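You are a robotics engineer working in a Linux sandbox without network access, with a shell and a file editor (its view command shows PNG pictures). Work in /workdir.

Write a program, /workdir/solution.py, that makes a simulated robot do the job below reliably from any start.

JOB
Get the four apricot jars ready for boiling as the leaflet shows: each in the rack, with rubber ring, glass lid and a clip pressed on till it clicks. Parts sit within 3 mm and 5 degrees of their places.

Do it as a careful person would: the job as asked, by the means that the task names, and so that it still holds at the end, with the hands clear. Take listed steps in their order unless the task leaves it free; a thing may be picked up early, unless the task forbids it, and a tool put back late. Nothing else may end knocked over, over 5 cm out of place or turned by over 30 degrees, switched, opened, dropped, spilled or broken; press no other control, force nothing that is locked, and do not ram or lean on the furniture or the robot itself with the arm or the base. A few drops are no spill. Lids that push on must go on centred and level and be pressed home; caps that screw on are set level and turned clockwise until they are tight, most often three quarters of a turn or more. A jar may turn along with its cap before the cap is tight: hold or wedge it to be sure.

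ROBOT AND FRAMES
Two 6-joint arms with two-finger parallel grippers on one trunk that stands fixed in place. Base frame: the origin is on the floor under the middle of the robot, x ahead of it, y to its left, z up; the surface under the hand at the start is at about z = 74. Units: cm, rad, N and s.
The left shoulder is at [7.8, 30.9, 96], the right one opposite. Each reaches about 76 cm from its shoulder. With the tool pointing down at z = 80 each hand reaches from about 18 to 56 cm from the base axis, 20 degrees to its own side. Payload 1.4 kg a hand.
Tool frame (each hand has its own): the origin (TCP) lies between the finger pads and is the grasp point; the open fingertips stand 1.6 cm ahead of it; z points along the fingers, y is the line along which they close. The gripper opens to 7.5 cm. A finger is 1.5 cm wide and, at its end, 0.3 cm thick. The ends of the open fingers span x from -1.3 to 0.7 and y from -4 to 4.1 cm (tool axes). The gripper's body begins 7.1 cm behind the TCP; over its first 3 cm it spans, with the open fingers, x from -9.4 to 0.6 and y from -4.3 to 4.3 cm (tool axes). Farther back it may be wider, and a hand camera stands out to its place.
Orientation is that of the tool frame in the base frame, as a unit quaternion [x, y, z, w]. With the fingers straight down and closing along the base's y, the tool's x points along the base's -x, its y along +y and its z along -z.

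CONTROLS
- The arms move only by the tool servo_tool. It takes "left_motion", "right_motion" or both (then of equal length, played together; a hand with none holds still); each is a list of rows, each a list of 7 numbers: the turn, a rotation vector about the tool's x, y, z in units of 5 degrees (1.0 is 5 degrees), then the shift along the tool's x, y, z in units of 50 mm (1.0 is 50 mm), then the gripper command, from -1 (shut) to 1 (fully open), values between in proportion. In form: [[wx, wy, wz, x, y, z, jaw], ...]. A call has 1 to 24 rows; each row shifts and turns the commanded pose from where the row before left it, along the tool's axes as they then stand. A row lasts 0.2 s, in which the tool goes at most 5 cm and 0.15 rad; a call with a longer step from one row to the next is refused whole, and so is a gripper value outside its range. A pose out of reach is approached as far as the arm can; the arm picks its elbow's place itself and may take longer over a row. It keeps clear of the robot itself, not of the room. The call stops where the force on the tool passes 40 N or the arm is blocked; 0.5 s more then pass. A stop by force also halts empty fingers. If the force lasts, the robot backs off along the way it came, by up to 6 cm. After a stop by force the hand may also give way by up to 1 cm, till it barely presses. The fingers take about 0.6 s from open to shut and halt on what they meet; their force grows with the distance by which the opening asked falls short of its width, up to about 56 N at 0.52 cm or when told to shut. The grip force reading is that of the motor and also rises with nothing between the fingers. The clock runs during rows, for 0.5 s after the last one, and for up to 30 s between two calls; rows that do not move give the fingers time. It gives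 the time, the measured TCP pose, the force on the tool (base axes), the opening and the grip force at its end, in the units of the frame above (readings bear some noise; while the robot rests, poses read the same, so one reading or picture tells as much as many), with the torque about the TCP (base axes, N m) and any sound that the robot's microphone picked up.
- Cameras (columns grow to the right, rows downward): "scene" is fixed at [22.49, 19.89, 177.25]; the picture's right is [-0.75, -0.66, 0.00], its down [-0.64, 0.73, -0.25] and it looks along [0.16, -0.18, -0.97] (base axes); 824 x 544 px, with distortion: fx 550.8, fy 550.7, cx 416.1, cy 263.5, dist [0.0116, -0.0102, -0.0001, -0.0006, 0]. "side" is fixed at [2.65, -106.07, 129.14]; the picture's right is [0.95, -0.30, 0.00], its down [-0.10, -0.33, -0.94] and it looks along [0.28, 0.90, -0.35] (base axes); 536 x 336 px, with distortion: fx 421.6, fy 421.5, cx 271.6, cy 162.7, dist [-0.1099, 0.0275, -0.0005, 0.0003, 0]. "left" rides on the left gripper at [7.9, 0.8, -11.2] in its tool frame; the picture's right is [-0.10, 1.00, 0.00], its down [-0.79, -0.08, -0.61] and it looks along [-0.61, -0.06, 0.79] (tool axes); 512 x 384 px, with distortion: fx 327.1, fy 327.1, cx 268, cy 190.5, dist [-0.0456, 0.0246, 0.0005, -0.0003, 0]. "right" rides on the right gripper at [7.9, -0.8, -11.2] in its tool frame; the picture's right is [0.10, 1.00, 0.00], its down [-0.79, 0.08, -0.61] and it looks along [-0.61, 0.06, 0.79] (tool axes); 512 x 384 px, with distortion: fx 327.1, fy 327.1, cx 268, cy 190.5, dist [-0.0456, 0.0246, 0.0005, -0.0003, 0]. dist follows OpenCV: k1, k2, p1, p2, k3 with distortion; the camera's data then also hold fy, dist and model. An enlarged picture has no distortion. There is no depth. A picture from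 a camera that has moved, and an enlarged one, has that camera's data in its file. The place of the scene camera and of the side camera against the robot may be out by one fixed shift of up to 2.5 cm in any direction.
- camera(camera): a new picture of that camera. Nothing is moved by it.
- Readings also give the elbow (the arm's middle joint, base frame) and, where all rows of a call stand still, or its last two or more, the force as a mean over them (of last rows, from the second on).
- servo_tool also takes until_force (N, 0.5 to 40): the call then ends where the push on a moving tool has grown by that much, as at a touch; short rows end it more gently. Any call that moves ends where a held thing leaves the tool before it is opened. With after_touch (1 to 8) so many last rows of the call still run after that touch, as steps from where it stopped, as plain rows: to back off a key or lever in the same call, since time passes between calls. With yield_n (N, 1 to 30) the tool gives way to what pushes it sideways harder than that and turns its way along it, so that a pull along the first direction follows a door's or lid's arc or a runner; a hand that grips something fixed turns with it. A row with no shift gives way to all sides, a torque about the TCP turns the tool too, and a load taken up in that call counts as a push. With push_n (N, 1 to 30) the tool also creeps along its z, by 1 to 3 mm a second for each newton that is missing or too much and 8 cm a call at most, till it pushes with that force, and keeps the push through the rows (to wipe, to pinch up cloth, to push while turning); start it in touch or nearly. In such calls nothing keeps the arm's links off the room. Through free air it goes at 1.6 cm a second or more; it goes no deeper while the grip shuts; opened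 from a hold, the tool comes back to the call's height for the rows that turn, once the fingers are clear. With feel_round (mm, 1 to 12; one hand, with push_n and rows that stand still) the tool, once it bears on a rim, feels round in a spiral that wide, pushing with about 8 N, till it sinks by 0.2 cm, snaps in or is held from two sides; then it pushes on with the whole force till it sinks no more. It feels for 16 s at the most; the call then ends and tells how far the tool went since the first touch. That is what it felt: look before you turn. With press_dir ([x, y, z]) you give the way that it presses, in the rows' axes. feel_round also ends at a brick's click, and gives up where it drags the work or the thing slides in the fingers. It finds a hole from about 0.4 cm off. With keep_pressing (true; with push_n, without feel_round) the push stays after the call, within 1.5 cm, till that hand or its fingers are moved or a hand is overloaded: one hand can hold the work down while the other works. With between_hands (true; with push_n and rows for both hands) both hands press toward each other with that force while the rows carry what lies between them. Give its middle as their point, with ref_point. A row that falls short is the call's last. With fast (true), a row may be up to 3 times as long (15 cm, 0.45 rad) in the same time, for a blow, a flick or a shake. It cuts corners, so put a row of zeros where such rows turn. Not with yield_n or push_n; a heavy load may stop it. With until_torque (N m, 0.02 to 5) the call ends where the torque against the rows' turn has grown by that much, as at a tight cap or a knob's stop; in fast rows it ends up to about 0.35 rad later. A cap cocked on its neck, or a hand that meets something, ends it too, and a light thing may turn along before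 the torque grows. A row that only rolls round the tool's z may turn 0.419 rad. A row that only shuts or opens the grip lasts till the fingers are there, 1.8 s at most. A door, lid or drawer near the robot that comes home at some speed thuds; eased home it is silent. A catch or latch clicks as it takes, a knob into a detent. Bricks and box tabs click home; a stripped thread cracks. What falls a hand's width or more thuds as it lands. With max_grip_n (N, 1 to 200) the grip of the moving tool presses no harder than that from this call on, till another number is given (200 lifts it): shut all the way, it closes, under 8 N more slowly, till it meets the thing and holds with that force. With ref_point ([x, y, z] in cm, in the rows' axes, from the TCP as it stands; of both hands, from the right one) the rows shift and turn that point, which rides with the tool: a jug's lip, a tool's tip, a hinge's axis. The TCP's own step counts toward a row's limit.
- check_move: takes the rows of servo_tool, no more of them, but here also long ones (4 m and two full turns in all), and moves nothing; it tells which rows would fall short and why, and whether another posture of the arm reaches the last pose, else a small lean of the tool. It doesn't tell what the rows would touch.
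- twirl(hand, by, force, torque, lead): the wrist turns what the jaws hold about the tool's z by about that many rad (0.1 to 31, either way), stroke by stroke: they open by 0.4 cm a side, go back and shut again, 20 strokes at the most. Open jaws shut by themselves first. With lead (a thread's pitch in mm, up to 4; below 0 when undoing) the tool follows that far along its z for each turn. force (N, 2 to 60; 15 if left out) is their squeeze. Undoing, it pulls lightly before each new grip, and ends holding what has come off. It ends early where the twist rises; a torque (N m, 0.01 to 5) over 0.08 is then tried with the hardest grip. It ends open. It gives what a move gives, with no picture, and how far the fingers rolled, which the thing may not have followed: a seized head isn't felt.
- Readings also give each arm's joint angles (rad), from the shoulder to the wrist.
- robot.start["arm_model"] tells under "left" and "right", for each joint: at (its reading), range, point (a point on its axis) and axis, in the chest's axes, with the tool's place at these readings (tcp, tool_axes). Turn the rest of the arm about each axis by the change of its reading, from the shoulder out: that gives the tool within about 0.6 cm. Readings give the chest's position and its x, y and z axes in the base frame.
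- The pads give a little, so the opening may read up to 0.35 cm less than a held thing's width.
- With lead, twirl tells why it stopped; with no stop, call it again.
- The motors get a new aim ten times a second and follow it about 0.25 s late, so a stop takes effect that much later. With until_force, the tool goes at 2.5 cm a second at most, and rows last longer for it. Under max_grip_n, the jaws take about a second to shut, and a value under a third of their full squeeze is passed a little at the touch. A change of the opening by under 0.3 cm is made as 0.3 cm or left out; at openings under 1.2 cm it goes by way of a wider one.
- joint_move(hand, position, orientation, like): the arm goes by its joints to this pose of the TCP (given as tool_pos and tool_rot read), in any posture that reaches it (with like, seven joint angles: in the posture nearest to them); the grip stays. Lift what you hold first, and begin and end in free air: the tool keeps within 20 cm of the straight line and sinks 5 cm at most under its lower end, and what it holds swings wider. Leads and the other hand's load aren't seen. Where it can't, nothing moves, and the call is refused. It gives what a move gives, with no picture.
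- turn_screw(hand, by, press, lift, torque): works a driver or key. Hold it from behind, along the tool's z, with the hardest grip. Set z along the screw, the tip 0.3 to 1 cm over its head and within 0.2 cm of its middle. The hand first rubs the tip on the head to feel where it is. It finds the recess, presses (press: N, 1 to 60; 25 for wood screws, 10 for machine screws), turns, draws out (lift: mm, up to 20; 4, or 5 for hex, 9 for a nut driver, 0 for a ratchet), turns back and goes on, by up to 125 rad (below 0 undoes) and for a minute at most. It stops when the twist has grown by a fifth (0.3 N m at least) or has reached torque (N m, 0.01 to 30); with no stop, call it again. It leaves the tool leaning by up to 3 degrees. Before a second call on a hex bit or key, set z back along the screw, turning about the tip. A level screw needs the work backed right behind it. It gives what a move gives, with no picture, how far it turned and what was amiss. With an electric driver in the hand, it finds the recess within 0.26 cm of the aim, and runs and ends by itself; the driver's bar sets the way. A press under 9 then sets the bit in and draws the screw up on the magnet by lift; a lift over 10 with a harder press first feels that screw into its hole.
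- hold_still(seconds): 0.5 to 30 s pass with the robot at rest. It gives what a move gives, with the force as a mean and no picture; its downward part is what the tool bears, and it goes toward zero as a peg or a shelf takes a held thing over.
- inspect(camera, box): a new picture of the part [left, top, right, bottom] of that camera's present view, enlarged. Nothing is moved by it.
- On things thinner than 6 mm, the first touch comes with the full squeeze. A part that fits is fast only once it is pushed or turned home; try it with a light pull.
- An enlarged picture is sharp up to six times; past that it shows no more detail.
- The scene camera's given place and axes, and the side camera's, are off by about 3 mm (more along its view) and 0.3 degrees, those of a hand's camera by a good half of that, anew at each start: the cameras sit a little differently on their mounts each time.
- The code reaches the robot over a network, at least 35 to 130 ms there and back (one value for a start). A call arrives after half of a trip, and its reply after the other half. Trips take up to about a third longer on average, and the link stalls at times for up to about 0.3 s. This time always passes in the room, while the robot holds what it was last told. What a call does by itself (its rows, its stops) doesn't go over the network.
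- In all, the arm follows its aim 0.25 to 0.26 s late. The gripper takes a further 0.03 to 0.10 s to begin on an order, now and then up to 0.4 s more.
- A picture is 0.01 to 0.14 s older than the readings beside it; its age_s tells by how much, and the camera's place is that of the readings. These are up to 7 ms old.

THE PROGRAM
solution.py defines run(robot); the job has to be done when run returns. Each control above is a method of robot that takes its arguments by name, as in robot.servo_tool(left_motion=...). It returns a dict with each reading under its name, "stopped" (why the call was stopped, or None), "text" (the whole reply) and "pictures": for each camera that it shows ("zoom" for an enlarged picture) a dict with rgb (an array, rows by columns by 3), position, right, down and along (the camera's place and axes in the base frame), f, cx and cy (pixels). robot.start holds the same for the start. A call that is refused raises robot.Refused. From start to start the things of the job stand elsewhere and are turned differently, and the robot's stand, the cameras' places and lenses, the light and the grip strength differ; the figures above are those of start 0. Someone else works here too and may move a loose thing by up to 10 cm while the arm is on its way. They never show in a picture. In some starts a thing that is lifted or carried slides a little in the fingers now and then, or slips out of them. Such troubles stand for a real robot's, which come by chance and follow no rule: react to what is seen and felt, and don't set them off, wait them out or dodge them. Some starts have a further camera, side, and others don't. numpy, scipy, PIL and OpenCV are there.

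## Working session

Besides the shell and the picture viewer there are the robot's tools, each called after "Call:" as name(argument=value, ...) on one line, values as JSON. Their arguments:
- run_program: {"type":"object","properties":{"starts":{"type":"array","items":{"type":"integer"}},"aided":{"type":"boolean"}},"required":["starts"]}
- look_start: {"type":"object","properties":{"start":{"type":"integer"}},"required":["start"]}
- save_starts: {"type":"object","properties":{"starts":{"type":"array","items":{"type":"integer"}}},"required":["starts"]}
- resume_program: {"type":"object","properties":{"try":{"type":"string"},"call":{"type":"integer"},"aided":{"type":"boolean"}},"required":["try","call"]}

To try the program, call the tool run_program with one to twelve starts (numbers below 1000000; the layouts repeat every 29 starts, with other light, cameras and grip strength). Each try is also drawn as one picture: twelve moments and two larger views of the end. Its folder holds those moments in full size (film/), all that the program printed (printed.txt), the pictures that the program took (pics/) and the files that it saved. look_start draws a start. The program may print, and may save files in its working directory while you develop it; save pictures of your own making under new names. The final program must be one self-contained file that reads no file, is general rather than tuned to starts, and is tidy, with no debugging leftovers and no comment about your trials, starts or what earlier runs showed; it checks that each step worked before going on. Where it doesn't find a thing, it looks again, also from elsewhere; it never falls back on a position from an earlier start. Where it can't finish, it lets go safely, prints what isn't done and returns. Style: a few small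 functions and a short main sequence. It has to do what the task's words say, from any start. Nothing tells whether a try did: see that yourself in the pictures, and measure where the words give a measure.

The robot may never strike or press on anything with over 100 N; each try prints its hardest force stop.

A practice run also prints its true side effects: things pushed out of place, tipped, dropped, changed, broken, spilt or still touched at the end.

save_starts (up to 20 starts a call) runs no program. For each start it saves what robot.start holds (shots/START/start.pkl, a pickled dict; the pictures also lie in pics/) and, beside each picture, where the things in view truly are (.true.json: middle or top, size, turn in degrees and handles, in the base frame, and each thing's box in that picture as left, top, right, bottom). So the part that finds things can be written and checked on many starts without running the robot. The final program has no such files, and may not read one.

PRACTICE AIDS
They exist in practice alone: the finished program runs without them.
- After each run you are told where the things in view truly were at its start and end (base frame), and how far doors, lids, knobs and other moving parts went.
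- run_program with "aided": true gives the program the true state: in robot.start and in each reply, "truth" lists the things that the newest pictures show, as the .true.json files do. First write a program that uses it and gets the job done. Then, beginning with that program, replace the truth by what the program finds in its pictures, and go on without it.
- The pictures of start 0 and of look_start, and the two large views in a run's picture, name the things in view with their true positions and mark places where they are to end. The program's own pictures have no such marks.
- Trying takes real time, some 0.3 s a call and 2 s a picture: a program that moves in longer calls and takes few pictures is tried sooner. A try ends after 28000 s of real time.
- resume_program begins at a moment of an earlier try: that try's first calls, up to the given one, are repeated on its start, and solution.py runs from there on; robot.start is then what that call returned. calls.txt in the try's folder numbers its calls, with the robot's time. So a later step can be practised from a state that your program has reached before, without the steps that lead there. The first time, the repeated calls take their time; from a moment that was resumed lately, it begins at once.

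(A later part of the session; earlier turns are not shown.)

```bash
cd /workdir && cat src/p3_arm.py src/p4_room.py
```

```text
# ---------------------------------------------------------------- the arms

SHOULDER_OUT, UPPER_ARM, FOREARM, WRIST = 2.0, 26.4, np.array([-6.0, 0, 24.5]), 7.4
HAND = np.array([4.4, 0, 16.63])
LOWEST = np.array([-2.4, -1.45, 0.45, -1.47, -1.47, -2.0])
HIGHEST = np.array([2.4, 1.98, 2.95, 1.47, 1.47, 2.0])
FRICTION = np.array([0.005, 0.026, 0.019, 0.016, 0.014, 0.012])
BREAKAWAY = np.array([0.015, 0.03, 0.035, 0, 0, 0])
STROKE = [1, 3, 4, 5]
OPEN = 7.5
# Expected size of the errors: joint zeros, sag, backlash, place of the arm, turn and shift of the hand.
ERROR_SIZE = np.r_[[0.02, 0.04, 0.04, 0.05, 0.05, 0.05], [0.01] * 5, [0.002] * 6, [1.5, 1.5, 0.7], [0.01] * 3, [0.15] * 3]


def forward(u, base):
    R = rot(Z * u[0])
    p = base + R @ X * SHOULDER_OUT
    for angle, link in zip(u[1:4], (Z * UPPER_ARM, FOREARM, Z * WRIST)):
        R = R @ rot(Y * angle)
        p = p + R @ link
    R = R @ rot(X * u[4]) @ rot(Z * u[5])
    return pose(R, p + R @ HAND)


def inverse(T, base):
    """Joint angles for a tool pose, or None if it is too far."""
    w = T[:3, 3] - T[:3, :3] @ HAND - base
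    swing = heading(w)
    R = rot(-Z * swing) @ T[:3, :3]
    pitch = np.arctan2(R[0, 2], R[2, 2]) % (2 * np.pi)
    r, z = np.hypot(*w[:2]) - SHOULDER_OUT - WRIST * np.sin(pitch), w[2] - WRIST * np.cos(pitch)
    fore = norm(FOREARM)
    bend = (r * r + z * z - UPPER_ARM ** 2 - fore ** 2) / (2 * UPPER_ARM * fore)
    if abs(bend) > 1:
        return None
    shoulder = np.arctan2(r, z) - np.arctan2(fore * np.sqrt(1 - bend ** 2), UPPER_ARM + fore * bend)
    elbow = np.arccos(bend) - np.arctan2(FOREARM[0], FOREARM[2])
    return np.array([swing, shoulder, elbow, pitch - shoulder - elbow,
                     -np.arcsin(np.clip(R[1, 2], -1, 1)), np.arctan2(R[1, 0], R[1, 1])])


def bending(u, slack, error):
    """How far the links stand from the motors' angles."""
    upper, fore, hand = np.sin(np.cumsum(u[1:4]) - [0, 0.24, 0])
    sideways = np.sin(u[4]) * np.cos(u[1:4].sum())
    sag = error[6:11]
    return (error[:6] + error[11:17] * slack
            + [0, sag[0] * (upper - 0.5) + sag[1] * (fore - 1), sag[2] * (fore - 1), sag[3] * hand, sag[4] * sideways, 0])


class Arm:
    """One arm. Its poses are true poses in the room, not the motors' readings."""

    def __init__(self, robot, side):
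        self.robot, self.side = robot, side
        self.base = np.array(robot.start["chest position"]) + robot.start["arm_model"][side]["point"][0]
        self.base[2] = robot.start["chest position"][2]
        self.error = np.zeros(len(ERROR_SIZE))
        self.sightings = []
        self.way, self.slack, self.lead = np.zeros(6), np.zeros(6), {1: FRICTION, -1: -FRICTION}
        self.asked, self.load, self.grip, self.white = OPEN, None, None, np.zeros(3)
        self.take(robot.start)
        self.command, self.unsure = self.read, True
        self.wide = View(robot.start["pictures"][side])
        self.mount = inv(self.read) @ self.wide.given

    def take(self, reply):
        self.reply = reply
        self.read = pose(Rotation.from_quat(reply[self.side + "_tool_rot"]).as_matrix(), reply[self.side + "_tool_pos"])
        self.u = inverse(self.read, self.base)
        if self.u is None:
            sign = 1 if self.side == "right" else -1
            angles = np.delete(reply[self.side + "_joint angles"], 2) - np.eye(6)[4] * np.pi / 2
            self.u = angles * [sign, 1, 1, 1, sign, sign]
        self.width = reply[self.side + "_width"]

    def model(self, u, slack, error):
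        return forward(u + bending(u, slack, error), self.base + error[17:20]) @ pose(rot(error[20:23]), error[23:26])

    @property
    def T(self):
        return self.model(self.u, self.slack, self.error)

    def solve(self, T, margin=0.0):
        """Motor angles that put the tool at T, or None."""
        error = self.error
        u = inverse(T @ inv(pose(rot(error[20:23]), error[23:26])), self.base + error[17:20])
        if u is None:
            return None
        u = u - bending(u - error[:6], self.slack, error)
        return u if (u > LOWEST + margin).all() and (u < HIGHEST - margin).all() else None

    def misfit(self, sighting, error):
        u, slack, seen, root = sighting
        gap = seen @ self.model(u, slack, error) @ self.mount
        return root @ np.r_[cv2.Rodrigues(gap[:3, :3])[0].ravel(), gap[:3, 3]]

    def learn(self, camera, weight):
        """Refit the arm's errors to one more sighting of its camera's true pose."""
        spread = inv(weight) + np.diag([0.0015] * 3 + [0.06] * 3) ** 2
        self.sightings.append((self.u, self.slack, inv(camera), np.linalg.cholesky(inv(spread)).T))
        self.error = self.refit(self.sightings).x

    def refit(self, sightings):
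        return least_squares(lambda error: np.concatenate([error / ERROR_SIZE] + [self.misfit(s, error) for s in sightings]),
                             self.error, x_scale=ERROR_SIZE, max_nfev=6)

    def look(self, points=None):
        """A picture from the hand's camera, enlarged on the given points."""
        self.wide.T = self.T @ self.mount
        if points is None:
            return View(self.robot.camera(camera=self.side)["pictures"][self.side], self.wide.T, self.white)
        return View(self.robot.inspect(camera=self.side, box=self.wide.box(points))["pictures"]["zoom"], self.wide.T, self.white)

    def line(self, start, goal, speed):
        """Joint angles along a straight line that starts and ends gently."""
        A, B = forward(start, self.base), forward(goal, self.base)
        spin = (goal[0] - goal[5]) - (start[0] - start[5])
        spin += wrap(heading(B[:3, 1]) - heading(A[:3, 1]) - spin) if abs(A[2, 1]) + abs(B[2, 1]) < 0.7 else 0
        level = pose(rot(-Z * spin) @ B[:3, :3], B[:3, 3])
        length = max(norm(B[:3, 3] - A[:3, 3]), 36 * np.hypot(spin, norm(rotvec(inv(A) @ level))))
        count = int(1.3 * length / speed) + 2
        steps = np.arange(1, count + 1) / count
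        steps -= 0.8 * np.sin(2 * np.pi * steps) / (2 * np.pi) * min(1.0, 4 / count + 0.3)
        path = []
        for t in steps:
            T = between(A, level, t)
            path.append(inverse(pose(rot(Z * spin * t) @ T[:3, :3], T[:3, 3]), self.base))
        if any(u is None or (u < np.minimum(LOWEST, start) - 0.04).any() or (u > np.maximum(HIGHEST, start) + 0.04).any()
               for u in path):
            return [start + t * (goal - start) for t in steps]
        return path

    def send(self, poses, **options):
        """Lead the commanded pose through poses; returns why the robot stopped, if it did."""
        jaw = 2 * self.asked / OPEN - 1
        rows = []
        for goal in poses:
            start, step = self.command, inv(self.command) @ goal
            parts = int(max(norm(step[:3, 3]) / 4.8, norm(rotvec(step)) / 0.145)) + 1
            for k in range(parts):
                T = between(start, goal, (k + 1) / parts)
                step, self.command = inv(self.command) @ T, T
                rows.append([float(v) for v in (*rotvec(step) / (5 * DEG), *step[:3, 3] / 5, jaw)])
        for k in range(0, len(rows), 24):
            self.take(self.robot.servo_tool(**{self.side + "_motion": rows[k:k + 24]}, **options))
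            if self.reply["stopped"] or "push_n" in options:
                self.command, self.unsure = self.read, True
                return self.reply["stopped"]
        return None

    def follow(self, path, **options):
        """Run along joint angles, adding to each command what the joint's friction takes away."""
        start, last, way, run, poses = self.u, self.u, self.way, np.zeros(6), []
        for u in path:
            step = np.where(np.abs(u - last) > 0.0007, u - last, 0)
            run = np.where(step * way < 0, 0, run) + np.abs(step)
            way, last = np.where(step == 0, way, np.sign(step)), last + step
            command = last + (self.lead[1] * (1 + way) + self.lead[-1] * (1 - way)) / 2
            command[2] = max(command[2], 0.3)
            poses.append(forward(command, self.base))
        stopped = self.send(poses + poses[-1:], **options)
        self.slack = np.where((np.abs(self.u - start) > 0.002) | (run > 0.02), way, self.slack)
        self.way = way * [1, 0, 0, 1, 1, 1]
        if not stopped and not options:
            for side in (1, -1):
                lesson = (way == side) * (run > BREAKAWAY) * 0.7 * np.clip(last - self.u, -0.02, 0.02)
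                self.lead[side] = np.clip(self.lead[side] + lesson, side * FRICTION - 0.03, side * FRICTION + 0.03)
        return stopped

    def path(self, goals, speed=3.5):
        """Joint angles along straight lines through the goals (speed in cm a row)."""
        path = [self.u]
        for T in goals:
            u = self.solve(T, -0.04)
            if u is None:
                raise Trouble("the %s hand cannot reach %s" % (self.side, T[:3, 3].round(1)))
            path += self.line(path[-1], u, speed)
        return path[1:]

    def go(self, *goals, speed=3.5, **options):
        return self.follow(self.path(goals, speed), **options)

    def bend(self, start, T, point, joints):
        """Angles that bring a point of the hand to its place at T by the given joints alone."""
        u, level = start.copy(), [1, 1, 1 in joints]
        for _ in range(3):
            slack = np.where(np.abs(u - start) > 0.002, np.sign(u - start), self.slack)

            def gap(u):
                now = self.model(u, slack, self.error)
                return np.r_[(apply(T, point) - apply(now, point)) * level,
                             cv2.Rodrigues(T[:3, :3] @ now[:3, :3].T)[0].ravel() * [1, 1, 5]]

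            J = np.array([gap(u) - gap(u + np.eye(6)[j] * 1e-4) for j in joints]).T / 1e-4
            u[joints] += np.linalg.lstsq(J, gap(u), rcond=None)[0]
        return u

    def above(self, T, point, height):
        """The pose from which a stroke of that height ends at T."""
        u = self.solve(T, -0.04)
        if u is None:
            raise Trouble("the %s hand cannot reach %s" % (self.side, T[:3, 3].round(1)))
        u = self.bend(u, shift(Z * height) @ T, point, STROKE)
        return self.model(np.clip(u, LOWEST, HIGHEST), self.slack, self.error)

    def stroke(self, T, point=(0, 0, 0), speed=1.0, **options):
        """A short, exact way up or down. The elbow sticks and slips in small moves, so it stays put."""
        goal = self.bend(self.u, T, point, STROKE)
        count = int(norm(self.miss(T, point)) / speed) + 1
        return self.follow([self.u + (goal - self.u) * (k + 1) / count for k in range(count)], **options)

    def trim(self, T, point=(0, 0, 0), within=0.07, tries=4):
        """Take out what is left of the level miss with the wrist alone."""
        for _ in range(tries):
            if norm(self.miss(T, point)[:2]) < within and abs(rotvec(T @ inv(self.T))[2]) < 1.0 * DEG:
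                break
            self.follow([self.bend(self.u, T, point, STROKE[1:])])

    def miss(self, T, point=(0, 0, 0)):
        return apply(T, point) - apply(self.T, point)

    def jaws(self, width, force=200, rows=1):
        self.asked = float(np.clip(width, 0, OPEN))
        self.send([self.command] * rows, max_grip_n=force)

    def resync(self):
        """In free air: command the present pose outright, so that the command is known again."""
        self.unsure = False
        self.take(self.robot.joint_move(hand=self.side, position=self.command[:3, 3].tolist(),
                                        orientation=Rotation.from_matrix(self.command[:3, :3]).as_quat().tolist()))


# ---------------------------------------------------------------- the things and the room they leave

def circle(radius, z, count=48):
    angles = np.arange(count) * 2 * np.pi / count
    return np.c_[radius * np.cos(angles), radius * np.sin(angles), np.full(count, z)]


def polyline(corners, step):
    """Middles and spans of short pieces of a line through the corners."""
    points, spans = [], []
    for a, b in zip(corners, corners[1:]):
        count = max(1, round(norm(b - a) / step))
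        points += [a + (b - a) * (k + 0.5) / count for k in range(count)]
        spans += [(b - a) / count] * count
    return np.array(points), np.array(spans)


# A jar's origin is at its foot, a ring's and a lid's in the middle, a clip's where it bears on the lid.
# A clip's x runs from leg to leg and its y across the strip.
RIM, JAR_TOP, RING_HOLE, PEG, STRIP = 2.9, 8.4, 2.35, 2.07, 0.8
CLIP = np.array([(0.62, 0, 0), (1.44, 0, 0.76), (2.47, 0, 0.76), (3.19, 0, 0.16), (3.19, 0, -1.82), (3.05, 0, -2.13), (3.33, 0, -2.5)])
CLIP = np.r_[CLIP[::-1] * [-1, 1, 1], CLIP]
FINGER = np.array([(0.65, 0.9, -1.59), (0.65, 0.75, -1.19), (0.65, 0.25, 1.52), (0.65, -0.03, 1.4), (-0.48, 0, 1.54), (-2.11, 0.03, -0.28)])
FINGERS = [(FINGER + Y * OPEN / 2) * [1, side, 1] for side in (1, -1)]
SHAPE = {
    "fingers": np.concatenate(FINGERS),
    "jar": np.concatenate([circle(RIM, z, 20) for z in np.linspace(0, 7.5, 7)] + [circle(r, JAR_TOP, 16) for r in (1.2, 2.3)]),
    "ring": np.r_[circle(RIM, 0.15, 24), circle(RIM, -0.15, 24), circle(1.3, 0, 8)],
    "lid": np.r_[circle(RIM, 0.6, 24), circle(RIM, -0.6, 24), circle(1.5, 0.6, 12)],
    "clip": np.concatenate([polyline(CLIP + Y * y, 0.6)[0] for y in (-STRIP, STRIP)]),
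}
SEAT = {"jar": 0.0, "ring": 7.65, "lid": 8.4, "clip": 9.1}
RACK_SHAPE = np.concatenate([circle(3.4, 3.0, 20) + holder for holder in HOLDERS] + [
    polyline(np.array([(x, -3, 4.0), (x, 3, 4.0)]), 0.7)[0] for x in (-11.8, 11.8)])
TRUNK = np.array([(x, y, z) for y in np.arange(-43, 44, 2.0)
                  for x, z in [(16.8, z) for z in (78, 81, 84)] + [(x, 86.8) for x in (16.8, 14, 11, 8)]])
# Boxes (low and high corner) round the hand, mirrored in y; those of the fingers count from their inner faces.
FINGER_BOXES = np.array([[(-1.2, 0, 0), (0.7, 0.5, 1.57)], [(-2.6, 0, -1.5), (0.8, 0.8, 0)],
                         [(-4.3, 0, -3.5), (0.8, 1.6, -1.5)], [(-7, 0, -7), (0.8, 2.3, -3.5)]])
BODY_BOXES = np.array([[(-9.4, 0, -10), (0.8, 4.8, -7)], [(-8, 0, -14), (-0.8, 3.6, -10)],
                       [(-13, 0, -26), (3, 8, -14)], [(0, 0, -13), (9.6, 2.3, -9.6)]])
HAND_SHAPE = np.concatenate([np.mgrid[tuple(slice(a, b, 1j * (int((b - a) / 2.5) + 2)) for a, b in box.T)].reshape(3, -1).T * [1, side, 1]
                             for box in np.r_[FINGER_BOXES, BODY_BOXES] for side in (1, -1)])
CUBE = np.array(list(itertools.product((-1, 1), repeat=3)))


class Thing:
    def __init__(self, kind, T, score=0.0):
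        self.kind, self.T, self.score, self.holder = kind, T, score, None

    @property
    def points(self):
        return apply(self.T, SHAPE[self.kind])

    @property
    def middle(self):
        return self.points.mean(0)

    @property
    def tilt(self):
        return np.arccos(np.clip(self.T[2, 2], -1, 1))


def clearance(T, opening, obstacles):
    """Least distance from the fingers and from the rest of the hand at T to the obstacle points."""
    near = (obstacles - T[:3, 3]) @ T[:3, :3]
    near = near[norm(near - [-2, 0, -10], axis=1) < 24]
    near[:, 1] = np.abs(near[:, 1])
    boxes = np.r_[FINGER_BOXES + Y * opening / 2, BODY_BOXES]
    outside = np.maximum(boxes[:, :1] - near, near - boxes[:, 1:])
    gaps = (norm(np.maximum(outside, 0), axis=2) + np.minimum(outside.max(2), 0)).min(1, initial=9)
    up = T[2, :3]
    lowest = T[2, 3] + np.minimum(BODY_BOXES[:, 0] * up, BODY_BOXES[:, 1] * up)[:, [0, 2]].sum(1) - BODY_BOXES[:, 1, 1] * abs(up[1])
    return gaps[:4].min(), min(gaps[4:].min(), lowest.min() - MAT)
```

```bash
cd /workdir && cat src/p5_see.py src/p6_survey.py
```

```text
# ---------------------------------------------------------------- fitting outlines to pictures

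# Round edges: radius, height, and which way the two faces beside the edge look (0: seen through glass).
ROUND_EDGES = {
    "jar": [(1.96, 8.4, 0, 0), (1.96, 6.5, 0, 0), (RIM, 7.5, 1, 1), (RIM, 7.0, 1, -1), (2.4, 6.2, 1, 0), (2.8, 0.1, 1, -1)],
    "ring": [(RIM, 0.15, 1, 1), (RIM, -0.15, 1, -1), (RING_HOLE, 0.15, -1, 1), (RING_HOLE, -0.15, -1, -1)],
    "lid": [(RIM, 0.6, 1, 1), (RIM, -0.6, 1, -1), (2.3, 0.6, 0, 0), (2.4, 0.2, 0, 0), (0.78, 0.65, 0, 0)],
}
WALLS = {"jar": [(2.8, 0.4, 6.3), (2.4, 0.5, 6.2)], "ring": [], "lid": [(RIM, -0.5, 0.5)]}
# Cylinders (radius, low, high) whose outlines run just inside and just outside a thing's colour.
PAINT = {"jar": [(2.0, 1.0, 5.8), (2.9, -0.1, 6.8)], "ring": [(2.62, 0.05, 0.1), (3.25, -0.2, 0.2)],
         "lid": [(2.5, 0.3, 0.6), (3.3, -0.6, 0.6)]}
EDGE_LENGTH = {"jar": 60, "ring": 50, "lid": 50, "clip": 30, "fingers": 12}
SHARP_EDGES = {
    "clip": ([polyline(CLIP + Y * y, 0.35) for y in (-STRIP, STRIP)]
             + [polyline([fold - Y * STRIP, fold + Y * STRIP], 0.55) for fold in CLIP]),
    "fingers": [polyline(finger, 0.15) for finger in FINGERS],
}
RANDOM = np.random.default_rng(0)


def ramp(value, low, high):
    return np.clip((value - low) / (high - low), 0, 1)


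def tint(rgb, kind, white):
    """How much each pixel has the colour of that kind of thing, from 0 to 1."""
    r, g, b = np.moveaxis(np.log(cv2.GaussianBlur(np.float32(rgb), (0, 0), 0.8) + 8) - np.float32(white), -1, 0)
    if kind == "jar":
        return ramp(r - b, 0.3, 0.6) * ramp(r - g, 0.1, 0.25) * ramp(g - b - 0.35 * (r - g), -0.02, 0.1)
    if kind == "ring":
        return ramp(r - g, 0.35, 0.6) * ramp(g - b - 0.35 * (r - g), 0.05, -0.08)
    if kind == "lid":
        return ramp(g - (r + b) / 2, 0.06, 0.12) * ramp(g - b, -0.05, 0.03) * ramp(g - b, 0.45, 0.3) * ramp(g - r, 0.0, 0.08)
    if kind == "mat":
        return ramp(b - r, 0.3, 0.45) * ramp(b - g, 0.08, 0.16)
    return np.zeros_like(r)


def edges(rgb):
    """Sharp edges as vectors at twice their angle, faint ones nearly as long as strong ones."""
    logs = cv2.GaussianBlur(np.log(np.float32(rgb) + 20), (0, 0), 0.9)
    gx, gy = [cv2.Sobel(logs, cv2.CV_32F, *order) for order in ((1, 0), (0, 1))]
    field = cv2.GaussianBlur(np.dstack([(gy * gy - gx * gx).sum(2), -2 * (gx * gy).sum(2)]), (0, 0), 0.8)
    energy = norm(field, axis=2)
    floor = 4 * np.median(energy) + 1e-4
    strength = np.sqrt(energy)
    crest = np.maximum(strength - cv2.GaussianBlur(cv2.erode(strength, np.ones((7, 7))), (0, 0), 2) - 0.5 * np.sqrt(floor), 0)
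    return field * (crest / (cv2.dilate(strength, np.ones((5, 5))) + np.sqrt(floor)) * 1.3 / (energy + 1e-9))[..., None]


def arc(eye, radius, z, side, face, rule=np.logical_or):
    points, out = circle(radius, z, int(14 * radius) + 4), circle(1, 0, int(14 * radius) + 4)
    seen = rule(side * ((eye - points) * out).sum(1) >= 0, face * (eye[2] - z) > 0)
    return points[seen], np.cross(Z, out[seen]) * 2 * np.pi * radius / len(points)


def flanks(eye, radius, low, high):
    """The two straight lines in the outline of a cylinder."""
    if norm(eye[:2]) < 1.2 * radius:
        return []
    feet = [rot(Z * (heading(eye) + sign * np.arccos(radius / norm(eye[:2])))) @ X * radius for sign in (1, -1)]
    return [polyline([foot + Z * low, foot + Z * high], 0.45) for foot in feet]


def outline(kind, eye):
    """Short pieces (middles and spans) of the edges seen from an eye, in the thing's own frame."""
    lines = SHARP_EDGES.get(kind) or ([arc(eye, *edge) for edge in ROUND_EDGES[kind]]
                                      + [line for wall in WALLS[kind] for line in flanks(eye, *wall)])
    return [np.concatenate(part) for part in zip(*lines)]


def marks(view, kind, T):
    """Points of a thing at T with what the picture should hold there: two edge terms and the colour."""
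    eye = apply(inv(T), view.T[:3, 3])
    points, spans = outline(kind, eye)
    flat, ends = [view.project(apply(T, p)) @ [1, 1j] / view.scale(T[:3, 3]) for p in (points, points + spans)]
    length, way = np.abs(ends - flat), np.exp(1j * np.angle(ends - flat))
    apart = np.complex64((flat - flat[:, None]) / way[:, None])
    overlap = np.exp(-0.5 * ((apart.real / 0.3) ** 2 + (apart.imag / 0.1) ** 2)) @ length / (0.3 * np.sqrt(2 * np.pi))
    terms = way ** 2 * length / np.maximum(overlap, 1) / EDGE_LENGTH[kind]
    terms = np.c_[terms.real, terms.imag, np.zeros(len(terms))]
    for (radius, low, high), weight in zip(PAINT.get(kind, ()), (0.25, -0.2)):
        lines = [arc(eye, radius, z, 1, face, np.logical_xor) for z, face in ((low, -1), (high, 1))] + flanks(eye, radius, low, high)
        paint = np.concatenate([line[0] for line in lines])
        points, terms = np.r_[points, paint], np.r_[terms, np.tile(Z * weight / len(paint), (len(paint), 1))]
    return points, np.float32(terms)


def features(view, kind, blur):
    """The picture's edges and colour, blurred by so many pixels."""
    if "edges" not in view.cache:
        view.cache["edges"] = edges(view.rgb)
    if kind not in view.cache:
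        view.cache[kind] = tint(view.rgb, kind, view.white)
    blur = round(max(blur, 0.7), 1)
    if (kind, blur) not in view.cache:
        both = cv2.GaussianBlur(np.float32(np.dstack([view.cache["edges"], view.cache[kind]])), (0, 0), blur)
        both[..., :2] = (both[..., :2] - 0.7 * cv2.blur(both[..., :2], (int(3 * blur + 6) * 2 + 1,) * 2)) * (1 + blur / 4)
        view.cache[kind, blur] = both
    return view.cache[kind, blur]


def fit(view, kind, T, spread, axes=np.eye(3), blurs=(0.12, 0.07, 0.035)):
    """The pose near T that suits the picture best. spread: how far it may be turned and shifted, in the given axes."""
    middle, spread = SHAPE[kind].mean(0), np.asarray(spread, float)
    centre, scale = apply(T, middle), view.scale(apply(T, middle))

    def poses(x):
        R = Rotation.from_rotvec(x[:, :3] @ axes.T).as_matrix() @ T[:3, :3]
        return R, centre + x[:, 3:] @ axes.T - R @ middle

    def rate(x, points, terms, blur):
        R, p = poses(x)
        pixels = np.float32(view.project(points @ R.transpose(0, 2, 1) + p[:, None]))
        found = cv2.remap(features(view, kind, blur * scale), pixels, None, cv2.INTER_LINEAR)
        return found.reshape(len(x), -1) @ terms.ravel() - 0.004 * ((x / spread) ** 2).sum(1)

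    mean, found, ray = np.zeros(6), T, unit(centre - view.T[:3, 3]) @ axes
    for blur in blurs:
        model, weight = marks(view, kind, found), np.diag(1 / spread ** 2 + np.repeat([(1.8 / blur) ** 2, 0.05], 3))
        weight[3:, 3:] += (np.eye(3) - np.outer(ray, ray) * (1 - (3.5 * scale / view.f) ** 2)) / (1.5 * blur) ** 2
        root = np.linalg.cholesky(inv(weight))
        for _ in range(5):
            x = mean + np.r_[np.zeros((1, 6)), RANDOM.standard_normal((99, 6))] @ root.T
            best = x[np.argsort(-rate(x, *model, blur))[:10]]
            moves, mean = best - mean, best.mean(0)
            root = np.linalg.cholesky(0.7 * moves.T @ moves / len(best) + 0.22 * root @ root.T)
        found = pose(*[part[0] for part in poses(mean[None])])
    return Thing(kind, found, rate(mean[None], *marks(view, kind, found), blurs[-1])[0])


def rests(kind):
    """The ways in which a thing can lie on a level top."""
    if kind == "clip":
        return ([rot(Z * yaw * DEG) @ rot(X * roll * DEG) for yaw in range(0, 360, 12) for roll in (68, 90, 112)]
                + [rot(Z * yaw * DEG) @ rot(X * roll * DEG) for yaw in range(0, 180, 12) for roll in (0, 180)])
    leaning = [rot(axis * 13 * DEG) for axis in circle(1, 0, 8)]
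    return [np.eye(3)] + leaning + [rot(axis * np.pi / 2) for axis in circle(1, 0, 30) if kind == "jar"]


def resting(kind, R, spot):
    points = SHAPE[kind] @ R.T
    return pose(R, spot - np.r_[points.mean(0)[:2], points[:, 2].min()])


def search(view, kind, guesses, within, spread, keep=8):
    """Slide each guessed pose over the picture by up to so many cm, then fit the best of them."""
    centre = apply(guesses[0], SHAPE[kind].mean(0))
    step = 0.16 * view.scale(centre)
    size, free = 41, int(within / 0.16)
    grid = np.stack(np.meshgrid(*[np.arange(-size - free, size + free + 1)] * 2), -1) * step + view.project(centre)
    patch = cv2.remap(features(view, kind, 1.1 * step), np.float32(grid), None, cv2.INTER_LINEAR)
    found = []
    for T in guesses:
        points, terms = marks(view, kind, T)
        cells = np.clip(np.round((view.project(apply(T, points)) - view.project(centre)) / step).astype(int), -size, size) + size
        template = np.zeros((2 * size + 1, 2 * size + 1, 3), np.float32)
        np.add.at(template, (cells[:, 1], cells[:, 0]), terms)
        _, score, _, place = cv2.minMaxLoc(cv2.matchTemplate(patch, template, cv2.TM_CCORR))
        middle = apply(T, SHAPE[kind].mean(0))
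        found.append((score, shift(view.at_height(view.project(middle) + (np.array(place) - free) * step, middle[2])[0] - middle) @ T))
    found.sort(key=lambda f: -f[0])
    rough = sorted((fit(view, kind, T, spread, blurs=(0.12, 0.07)) for _, T in found[:keep]), key=lambda thing: -thing.score)
    return max((fit(view, kind, thing.T, spread, blurs=(0.06, 0.035)) for thing in rough[:2]), key=lambda thing: thing.score)


# ---------------------------------------------------------------- the survey of the table

KINDS = ("jar", "ring", "lid", "clip")
SURE = 0.3
MAP_MIDDLE, MAP_HALF, MAP_DENSITY = np.array([49.0, 7.0]), np.array([33.0, 57.0]), 6
FOOTPRINT = {"jar": (0, 2.4), "ring": (2.3, 2.9), "lid": (0, 2.8), "clip": (0, 3.0)}
MID_HEIGHT = {"jar": MAT + 4.2, "ring": MAT + 1.15, "lid": MAT + 0.5, "clip": MAT + 0.5}


def table_map(view, z):
    return view.plan(shift((*MAP_MIDDLE, z)), MAP_HALF, MAP_DENSITY)


def to_cells(points):
    return np.int32((np.reshape(points, (-1, 3))[:, :2] - MAP_MIDDLE + MAP_HALF) * MAP_DENSITY)


def from_cell(cell, z):
    return np.r_[np.array(cell) / MAP_DENSITY + MAP_MIDDLE - MAP_HALF, z]


def disc(radius):
    return cv2.getStructuringElement(cv2.MORPH_ELLIPSE, (2 * int(radius * MAP_DENSITY) + 1,) * 2)


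def blank(image, points, radius):
    for cell in to_cells(points).tolist():
        cv2.circle(image, cell, int(radius * MAP_DENSITY), 0, -1)
    return image


def white_of(view, rack):
    """The colour cast of a camera, read off the steel rack."""
    plate = view.plan(rack, 8, 4).reshape(-1, 3).astype(float)
    logs = np.log(plate[(plate.max(1) > 40) & (plate.max(1) < 245)] + 8)
    return np.median(logs - logs.mean(1, keepdims=True), 0) if len(logs) else np.zeros(3)


def find_mats(view):
    """Frames and half sizes of the blue mats."""
    blue = np.uint8(tint(table_map(view, MAT), "mat", view.white) > 0.5)
    for step, radius in ((cv2.MORPH_OPEN, 0.4), (cv2.MORPH_CLOSE, 3.0)):
        blue = cv2.morphologyEx(blue, step, disc(radius))
    boxes = [cv2.minAreaRect(patch) for patch in cv2.findContours(blue, cv2.RETR_EXTERNAL, cv2.CHAIN_APPROX_SIMPLE)[0]
             if cv2.contourArea(patch) > 150 * MAP_DENSITY ** 2]
    return [(pose(rot(Z * angle * DEG), from_cell(middle, MAT)), np.array(size) / MAP_DENSITY / 2) for middle, size, angle in boxes]


def find_leaflet(view, rack):
    """Points on the leaflet, which leans back from the nearest long straight edge beyond the rack."""
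    half, density, lines = np.array([11.0, 42.0]), 4, []
    for yaw in np.arange(-16, 17) * DEG:
        frame = pose(rot(Z * yaw), (rack[0, 3] + 22, rack[1, 3], TABLE))
        grey = np.log(np.float32(view.plan(frame, half, density)).mean(2) + 8)
        step = cv2.dilate(np.abs(cv2.blur(cv2.Sobel(grey, cv2.CV_32F, 1, 0), (1, 5))), np.ones((1, 2)))
        cover = cv2.blur(ramp(step, 0.1, 0.25), (1, 40 * density), borderType=cv2.BORDER_CONSTANT)
        _, score, _, place = cv2.minMaxLoc(cover - np.float32(0.015 * np.arange(cover.shape[1]) / density))
        lines.append((score, frame @ shift(np.r_[np.array(place) / density - half, 0])))
    foot = max(lines, key=lambda line: line[0])[1]
    return apply(foot, [(0.45 * z, y, z) for z in np.arange(0, 30, 1.8) for y in np.arange(-22, 23, 1.8)])


def table_top(view):
    """Which cells of the map show the pale table or something on it."""
    rgb = table_map(view, TABLE)
    logs = np.log(cv2.GaussianBlur(np.float32(rgb), (0, 0), 1) + 8)
    change = logs - np.median(logs[logs.mean(2) >= np.median(logs[rgb.any(2)].mean(1))], 0)
    top = np.uint8((change.mean(2) > -0.55) & (np.ptp(change, axis=2) < 0.22) | (tint(rgb, "mat", view.white) > 0.5))
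    for step, radius in ((cv2.MORPH_OPEN, 0.8), (cv2.MORPH_CLOSE, 5.0), (cv2.MORPH_ERODE, 0.6)):
        top = cv2.morphologyEx(top, step, disc(radius))
    return top


def hints(view, kind):
    """How much each cell of the map speaks for that kind of thing: its colour, or for a clip its corners."""
    rgb = table_map(view, MID_HEIGHT[kind])
    if kind != "clip":
        return np.float32(tint(rgb, kind, view.white) * table_top(view))
    grey = cv2.GaussianBlur(np.log(np.float32(rgb).mean(2) + 20), (0, 0), 0.7)
    return np.clip(np.sqrt(np.abs(cv2.cornerMinEigenVal(grey, 7))), 0, 0.06) * table_top(view)


def likeliest(view, kind, hint, known, doubted):
    """The place that looks most like that kind of thing, apart from where known points show and doubted places."""
    eye, z = view.T[:3, 3], MID_HEIGHT[kind]
    known = known[known[:, 2] < eye[2] - 5]
    blank(hint, eye + (known - eye) * (z - eye[2]) / (known[:, 2:] - eye[2]), 1.3)
    reach = np.hypot(*np.mgrid[-20:21, -20:21]) / MAP_DENSITY
    evidence = cv2.filter2D(hint, -1, np.float32((reach >= FOOTPRINT[kind][0]) & (reach <= FOOTPRINT[kind][1])))
    return from_cell(cv2.minMaxLoc(blank(evidence, doubted, 2.5))[3], z)


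class SceneCamera:
    """The fixed camera. The room's frame is its own, set to the height at which the rack stands."""

    def __init__(self, robot):
        self.robot, self.lift, self.white, self.wide = robot, 0.0, np.zeros(3), None

    def look(self, points=None):
        """A picture, enlarged on the given points."""
        if points is None:
            view = self.wide = View(self.robot.camera(camera="scene")["pictures"]["scene"])
        else:
            view = View(self.robot.inspect(camera="scene", box=self.wide.box(points))["pictures"]["zoom"])
        view.T, view.white = shift(Z * self.lift) @ view.given, self.white
        return view


class Room:
    """What is known of the table and the things on it."""

    def __init__(self, robot):
        self.scene, self.left, self.right = SceneCamera(robot), Arm(robot, "left"), Arm(robot, "right")
        self.rack, self.things, self.mats, self.leaflet = None, [], [], np.zeros((0, 3))
        self.mirages, self.unease = [], 0.0

    def floor(self, points):
        """Height of whatever lies flat under the points."""
        heights = np.full(np.shape(points)[:-1], TABLE)
        for frame, half in self.mats:
            heights[(np.abs((points - frame[:3, 3]) @ frame[:3, :2]) < half).all(-1)] = MAT
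        heights[norm((points - self.rack[:3, 3])[..., :2], axis=-1) < 11.3] = PLATE
        return heights

    def obstacles(self, *but):
        return np.concatenate([TRUNK + self.left.error[17:20], self.leaflet, apply(self.rack, RACK_SHAPE)]
                              + [thing.points for thing in self.things if thing not in but])

    def stack(self, holder):
        return [thing for thing in self.things if thing.holder == holder]

    def beneath(self, point):
        """The seated things right under a point."""
        return [thing for thing in self.things if thing.holder is not None and norm((thing.middle - point)[:2]) < 4.5]

    def loose(self, kind):
        return [thing for thing in self.things if thing.kind == kind and thing.holder is None]

    def missing(self, kind):
        return len(HOLDERS) - sum(thing.kind == kind for thing in self.things)

    def seat(self, kind, holder):
        """Where that kind of thing belongs in a holder: on the axis of the jar, if that is there."""
        T, stack = self.rack @ shift(HOLDERS[holder] + Z * SEAT[kind]), self.stack(holder)
        return pose(T[:3, :3], np.r_[stack[0].T[:2, 3], T[2, 3]]) if stack else T

    def find_rack(self):
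        wide = self.scene.look()
        for middle in (rough_rack(wide), None if self.rack is None else self.rack[:3, 3]):
            rack = None if middle is None else fit_rack(self.scene.look(middle + CUBE * [13, 13, 1]), middle)
            if rack is not None:
                break
        else:
            raise Trouble("the rack is not in sight")
        if self.rack is None:
            self.scene.lift, self.scene.white = PLATE - rack[2, 3], white_of(wide, rack)
            self.rack = shift(Z * self.scene.lift) @ rack
            self.scene.look()
            return
        rack = pose(rack[:3, :3], wide.at_height(wide.project(rack[:3, 3]), PLATE)[0])
        rack = rack if rack[:3, 0] @ self.rack[:3, 0] > 0 else rack @ turn(Z * np.pi)
        for thing in self.things:
            thing.T = rack @ inv(self.rack) @ thing.T
        self.rack = rack

    def identify(self, camera, kind, spot):
        """Note the thing of that kind that rests about there; tells whether the camera shows a new one."""
        guesses = [resting(kind, R, spot) for R in rests(kind)]
        view = camera.look(apply(guesses[0], SHAPE[kind].mean(0)) + CUBE * [7, 7, 1])
        thing = search(view, kind, guesses, 2.5, [0.1, 0.1, 0.1, 0.4, 0.4, 0.15])
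        others = [other for other in self.things if other.kind == kind or other.holder is None] + self.mirages
        if thing.score < SURE or any(norm((other.middle - thing.middle)[:2]) < 1.5 for other in others):
            return False
        self.things.append(thing)
        return True

    def find(self, camera, wide, kind, tries):
        """Look closely at the likeliest places in a whole picture, till all things of that kind are known."""
        hint, doubted = hints(wide, kind), []
        hands = [apply(arm.T, HAND_SHAPE) for arm in (self.left, self.right)]
        plate = [apply(self.rack, np.c_[HOLES * 1.1, np.zeros(len(HOLES))])] * (kind == "clip")
        while self.missing(kind) and len(doubted) < tries:
            place = likeliest(wide, kind, hint, np.concatenate([self.obstacles()] + hands + plate), doubted)
            if not self.identify(camera, kind, np.r_[place[:2], self.floor(place) + (kind == "ring")]):
                doubted.append(place)

    def survey(self):
        """Find the rack, the mats, the leaflet and the loose things anew. The arms have to be parked."""
        self.things = [thing for thing in self.things if thing.holder is not None]
        self.find_rack()
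        self.mats, self.leaflet = find_mats(self.scene.wide), find_leaflet(self.scene.wide, self.rack)
        for holder in range(len(HOLDERS)):
            for kind in KINDS[len(self.stack(holder)):][:1] if self.stack(holder) else ():
                self.identify(self.scene, kind, self.seat(kind, holder)[:3, 3] + Z * SHAPE[kind][:, 2].min())
        for kind in ("ring", "jar", "lid", "clip"):
            self.find(self.scene, self.scene.wide, kind, 6)
```

```bash
cd /workdir && cat src/p7_plan.py
```

```text
# ---------------------------------------------------------------- choosing grips and ways

# A grip: the tool's pose in the thing's frame, the point between the pads that counts, the opening
# for the approach, the squeeze, and the openings at which the thing is held properly.
Grip = collections.namedtuple("Grip", "T pad opening force widths")
Move = collections.namedtuple("Move", "rating arm thing grip goals goal")
HOVER = 6.0
YAWS = np.arange(0, 360, 15) * DEG
LEANS = np.arange(0.05, 0.86, 0.1)
PARK = {"left": aim(1.3, 0.35, (15, 62, 100)), "right": aim(-1.1, 0.35, (21, -60, 100))}
FINGER_LOWS = np.r_[FINGER, [(-7, 0, -6)]]


def grip_at(frame, pad, opening, force, widths):
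    return Grip(frame @ shift(-np.array(pad, float)), np.array(pad, float), opening, force, widths)


def lying(thing):
    return 45 * DEG < thing.tilt < 135 * DEG


def clip_by_legs(frame):
    return grip_at(frame, (0, 0, 0.75), OPEN, 45, (6.0, 6.9))


def grips(room, thing, handover=False):
    """Groups of grips; those of one group leave the same choice of poses for setting the thing down."""
    kind = thing.kind
    if kind == "jar":
        leans = np.outer([1, -1], [0.6, 0.75, 0.9, 1.05, 1.57, 1.9, 2.2]).ravel() if lying(thing) else LEANS
        height = 4.4 if lying(thing) else 6.6
        return [[grip_at(aim(yaw, lean, Z * height), (0, 0, 0), OPEN, 40, (5.1, 6.0)) for yaw in YAWS] for lean in leans]
    if kind == "lid":
        return [[grip_at(aim(yaw, lean), (0.2, 0, 1.2), OPEN, 20, (5.3, 6.0)) for yaw in YAWS] for lean in LEANS]
    if kind == "ring":
        mat = min(room.mats, key=lambda mat: norm(mat[0][:3, 3] - thing.middle))[0] if room.mats else np.eye(4)
        yaws = heading(mat[:3, 0] @ thing.T[:3, :3]) + np.add.outer(np.arange(4) * 90, [0, -12, 12]).ravel() * DEG
        return [[grip_at(aim(yaw, lean) @ shift(Y * side * 2.67), (0.1, 0, 1.2), 1.1, 15, (0.2, 0.8)) for yaw in yaws]
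                for lean in LEANS[1:] for side in (1, -1)]
    if not lying(thing):
        upward = pose(rot(X * np.pi * (thing.T[2, 2] < 0)), -Z * 0.9)
        return [[clip_by_legs(upward @ aim(yaw, lean))] for yaw in (np.pi / 2, -np.pi / 2) for lean in np.arange(-0.55, 0.8, 0.15)]
    return [[grip_at(turn(-X * np.pi / 2) @ aim(yaw, 0, Z * 0.3) @ turn(X * roll) @ turn(-Y * lean), (0.05, 0, 1.0), 2.3, 25, (0.05, 1.1))]
            for yaw in ((np.pi,) if handover else (np.pi, 0)) for lean in LEANS[:-1] for roll in (0, 0.2, -0.2, 0.4, -0.4)]


def astride(grip):
    """For a ring: the tool's pose with the open fingers on either side of it, nearer the one opposite the grip."""
    return grip.T @ shift(Y * inv(grip.T)[1, 3] * (1 - 0.5 / 2.67))


def ease(room, arm, T, opening, obstacles):
    """How comfortably the hand stands at T; minus infinity if it cannot."""
    u = arm.solve(T, 0.05)
    if u is None:
        return -np.inf
    tips = apply(T, np.concatenate([(FINGER_LOWS + Y * opening / 2) * [1, side, 1] for side in (1, -1)]))
    fingers, body = clearance(T, opening, obstacles)
    height = (tips[:, 2] - room.floor(tips)).min()
    if fingers < 0.25 or body < 0.8 or height < -0.55:
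        return -np.inf
    margin = np.minimum(u - LOWEST, HIGHEST - u).min()
    return (1.5 * min(fingers, 1.2) + 0.5 * min(body, 3) + 2 * min(height, 0.1) + 4 * min(margin, 0.35)
            - 0.3 * abs(u[4]) - 0.2 * abs(u[5]) + room.unease * RANDOM.standard_normal())


def best(options, rate):
    """The highest rating and the option that has it."""
    return max(((rate(option), option) for option in options), key=lambda rated: rated[0], default=(-np.inf, None))


def best_goal(room, arm, thing, held, opening, goals):
    """The best of the goals for a thing whose pose in the tool's frame is held."""
    obstacles = room.obstacles(thing, *room.beneath(goals[0][:3, 3]))
    return best(goals, lambda goal: ease(room, arm, goal @ inv(held), opening, obstacles))


def plan_move(room, arm, thing, goals):
    """The best way for one arm to take a thing to one of the goals (None: to the other hand)."""
    obstacles, moves = room.obstacles(thing, *room.beneath(thing.middle)), []

    def rate(grip):
        rating = ease(room, arm, thing.T @ grip.T, grip.opening, obstacles) - 1.5 * abs(np.arcsin(-grip.T[2, 0]) - 0.35) * (thing.kind != "clip")
        if thing.kind == "clip" and lying(thing):
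            rating -= 4 * abs(grip.T[2, 2]) + abs(grip.T[1, 0] + 0.25)
        return min(rating, ease(room, arm, thing.T @ astride(grip), OPEN, obstacles)) if thing.kind == "ring" else rating

    for group in grips(room, thing, handover=goals is None):
        rating, grip = best(group, rate)
        if rating > -np.inf:
            end, goal = (0, None) if goals is None else best_goal(room, arm, thing, inv(grip.T), grip.opening, goals)
            moves.append(Move(rating + end, arm, thing, grip, goals, goal))
    rating, move = best(moves, lambda move: move.rating)
    return move if rating > -np.inf else None


def turned(T, kind):
    """The poses that are as good as T for that kind of thing."""
    return [T @ turn(Z * yaw) for yaw in ((0, np.pi) if kind == "clip" else YAWS)]


def plan_direct(room, thing, holder):
    """The move that ends in the holder, for a clip on its side by way of both hands."""
    if thing.kind == "clip" and lying(thing):
        return plan_move(room, room.right, thing, None)
    return plan_move(room, room.left, thing, turned(room.seat(thing.kind, holder), thing.kind))


def free_spots(room, thing, near):
    """Flat, empty places between the mats' outer edges, the nearest first."""
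    corners = [apply(frame, CUBE * np.r_[half, 0]) for frame, half in room.mats] + [apply(room.rack, circle(11, 0))]
    hull, taken = cv2.convexHull(np.float32(np.concatenate(corners)[:, :2])), cKDTree(room.obstacles(thing)[:, :2])
    radius, spots = 5.0 if thing.kind == "jar" else 4.0, []
    for spot in sorted(np.mgrid[20:66:1.5, -40:56:1.5, 0:1].reshape(3, -1).T, key=lambda spot: norm(spot[:2] - near)):
        if (cv2.pointPolygonTest(hull, spot[:2].tolist(), True) > 2 and taken.query(spot[:2])[0] > radius + 1.5
                and all(norm(spot - other) > 5 for other in spots)):
            heights = room.floor(spot + circle(radius, 0, 16))
            if np.ptp(heights) == 0 and heights[0] != PLATE:
                spots.append(spot)
                yield spot + Z * heights[0]


def stagings(room, thing, spot):
    """Sets of resting poses at a spot from which the thing is easier to take, the most useful first."""
    if thing.kind != "clip":
        yield turned(resting(thing.kind, np.eye(3), spot), thing.kind)
        if thing.kind == "jar" and lying(thing):
            ahead = heading(spot - room.left.base)
            yield [resting("jar", rot(Z * (ahead + way)) @ rot(X * np.pi / 2) @ rot(Z * yaw), spot) for way in (0, np.pi) for yaw in YAWS]
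        return
    ahead = heading(spot - room.right.base)
    for rolls, yaws in [((90,), (0, 180, 15, -15, 165, -165))] if lying(thing) else [((roll, -roll), range(0, 360, 30)) for roll in (80, 68, 58)]:
        yield [resting("clip", rot(Z * (ahead + (yaw + 90) * DEG)) @ rot(X * roll * DEG), spot) for roll in rolls for yaw in yaws]


def settled(kind, T):
    """How a thing comes to rest when let go at T: a clip that leans far enough falls on its side."""
    if kind != "clip" or not lying(Thing(kind, T)):
        return T
    back = unit(T[:3, 2] * [1, 1, 0])
    return resting(kind, np.c_[np.cross(Z, back), Z, back], np.r_[Thing(kind, T).middle[:2], Thing(kind, T).points[:, 2].min()])


def plan_detour(room, thing, holder):
    """A move to a free spot, if possible to one from which the thing can go straight to the holder."""
    arms = (room.left, room.right)[::1 if thing.kind in ("jar", "ring") else -1]
    near = {"jar": (42, 30), "ring": (42, 30), "lid": (37, 0), "clip": (38, -22)}[thing.kind]
    moves, start = [], thing.T
    for arm, spot in itertools.product(arms, list(itertools.islice(free_spots(room, thing, near), 5))):
        move = next(filter(None, (plan_move(room, arm, thing, goals) for goals in stagings(room, thing, spot))), None)
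        if move:
            thing.T = settled(thing.kind, move.goal)
            onward, thing.T = plan_direct(room, thing, holder), start
            if onward:
                return move
            moves.append(move)
    return moves[0] if moves else None


def plan(room, kind, holder):
    """The next move towards getting a thing of that kind into the holder."""
    things = room.loose(kind)
    stray = [thing for thing in things if room.beneath(thing.middle) or norm((thing.middle - room.rack[:3, 3])[:2]) < 11]
    for choice in (stray, things):
        move = best(filter(None, (plan_direct(room, thing, holder) for thing in choice)), lambda move: move.rating)[1]
        move = move or next(filter(None, (plan_detour(room, thing, holder) for thing in choice)), None)
        if move:
            return move
    raise Trouble("no %s can be taken" % kind)


def plan_handover(room, holder):
    """The giver's pose and the taker's grip for passing on the clip that the right hand holds by its strip."""
    giver, taker, clip = room.right, room.left, room.right.load
    seats, obstacles = turned(room.seat("clip", holder), "clip"), room.obstacles()
    rating, grip = best([clip_by_legs(aim(np.pi / 2, lean, -Z * 0.9)) for lean in LEANS],
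                        lambda grip: best_goal(room, taker, clip, inv(grip.T), OPEN, seats)[0] + 1.5 * grip.T[2, 0])
    poses = [aim(yaw * DEG, lean, (x, y, z)) @ turn(-X * roll * DEG) for x in (33, 39) for y in (-14, -6) for z in (92, 97)
             for yaw in range(-30, 61, 15) for lean in (0, 0.3) for roll in (35, 50, 65)]
    ease_of_both, T = best(poses, lambda T: min(ease(room, giver, T, 1, obstacles), ease(room, taker, T @ clip.T @ grip.T, OPEN, obstacles),
                                                ease(room, taker, T @ clip.T @ grip.T @ shift(-Z * 7), OPEN, obstacles)))
    if rating + ease_of_both == -np.inf:
        raise Trouble("the clip cannot be handed over")
    return T, grip


def raised(arm, T, height):
    """A pose within reach at that height, above T or a little nearer to the shoulder."""
    inward = unit((arm.base - T[:3, 3]) * [1, 1, 0])
    for back, tip in ((0, 0), (3, 0), (0, 0.2), (6, 0), (0, 0.4), (10, 0), (15, 0), (6, 0.4)):
        via = pose(rot(np.cross(Z, inward) * tip) @ T[:3, :3], T[:3, 3] + Z * (height - T[2, 3]) + inward * back)
        if arm.solve(via, 0.03) is not None:
            return [via]
    return []


def travel(room, arm, goal):
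    """Go to a pose by a way that keeps the hand and its load clear of everything."""
    if arm.unsure:
        arm.resync()
    other = room.right if arm is room.left else room.left
    obstacles = np.r_[room.obstacles(), apply(other.T, HAND_SHAPE)]
    tree, ways = cKDTree(obstacles), []

    def gap(u):
        T = arm.model(u, arm.slack, arm.error)
        load = tree.query(apply(T, arm.load.points), distance_upper_bound=4)[0].min() if arm.load else np.inf
        return min(*clearance(T, arm.width, obstacles), load)

    for height in (0, 86, 91, 96, 101, 106):
        vias = [via for T in (arm.T, goal) if T[2, 3] < height - 1 for via in raised(arm, T, height)]
        if vias or not height:
            path = arm.path(vias + [goal])
            gaps = np.array([gap(u) for a, b in zip([arm.u] + path, path) for u in ((a + b) / 2, b)])
            ways.append(((np.maximum(3 - gaps, 0) ** 3).sum() + 0.1 * len(path), gaps, path))
            if gaps.min() >= 3:
                break
    _, gaps, path = min(ways, key=lambda way: way[0])
    if gaps.min() < min(0.6, gaps[0], gaps[-1]) - 0.3:
        raise Trouble("the %s hand has no clear way" % arm.side)
    if arm.follow(path) or norm(arm.miss(goal)) > 3:
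        raise Trouble("the %s hand was held up on its way" % arm.side)
```

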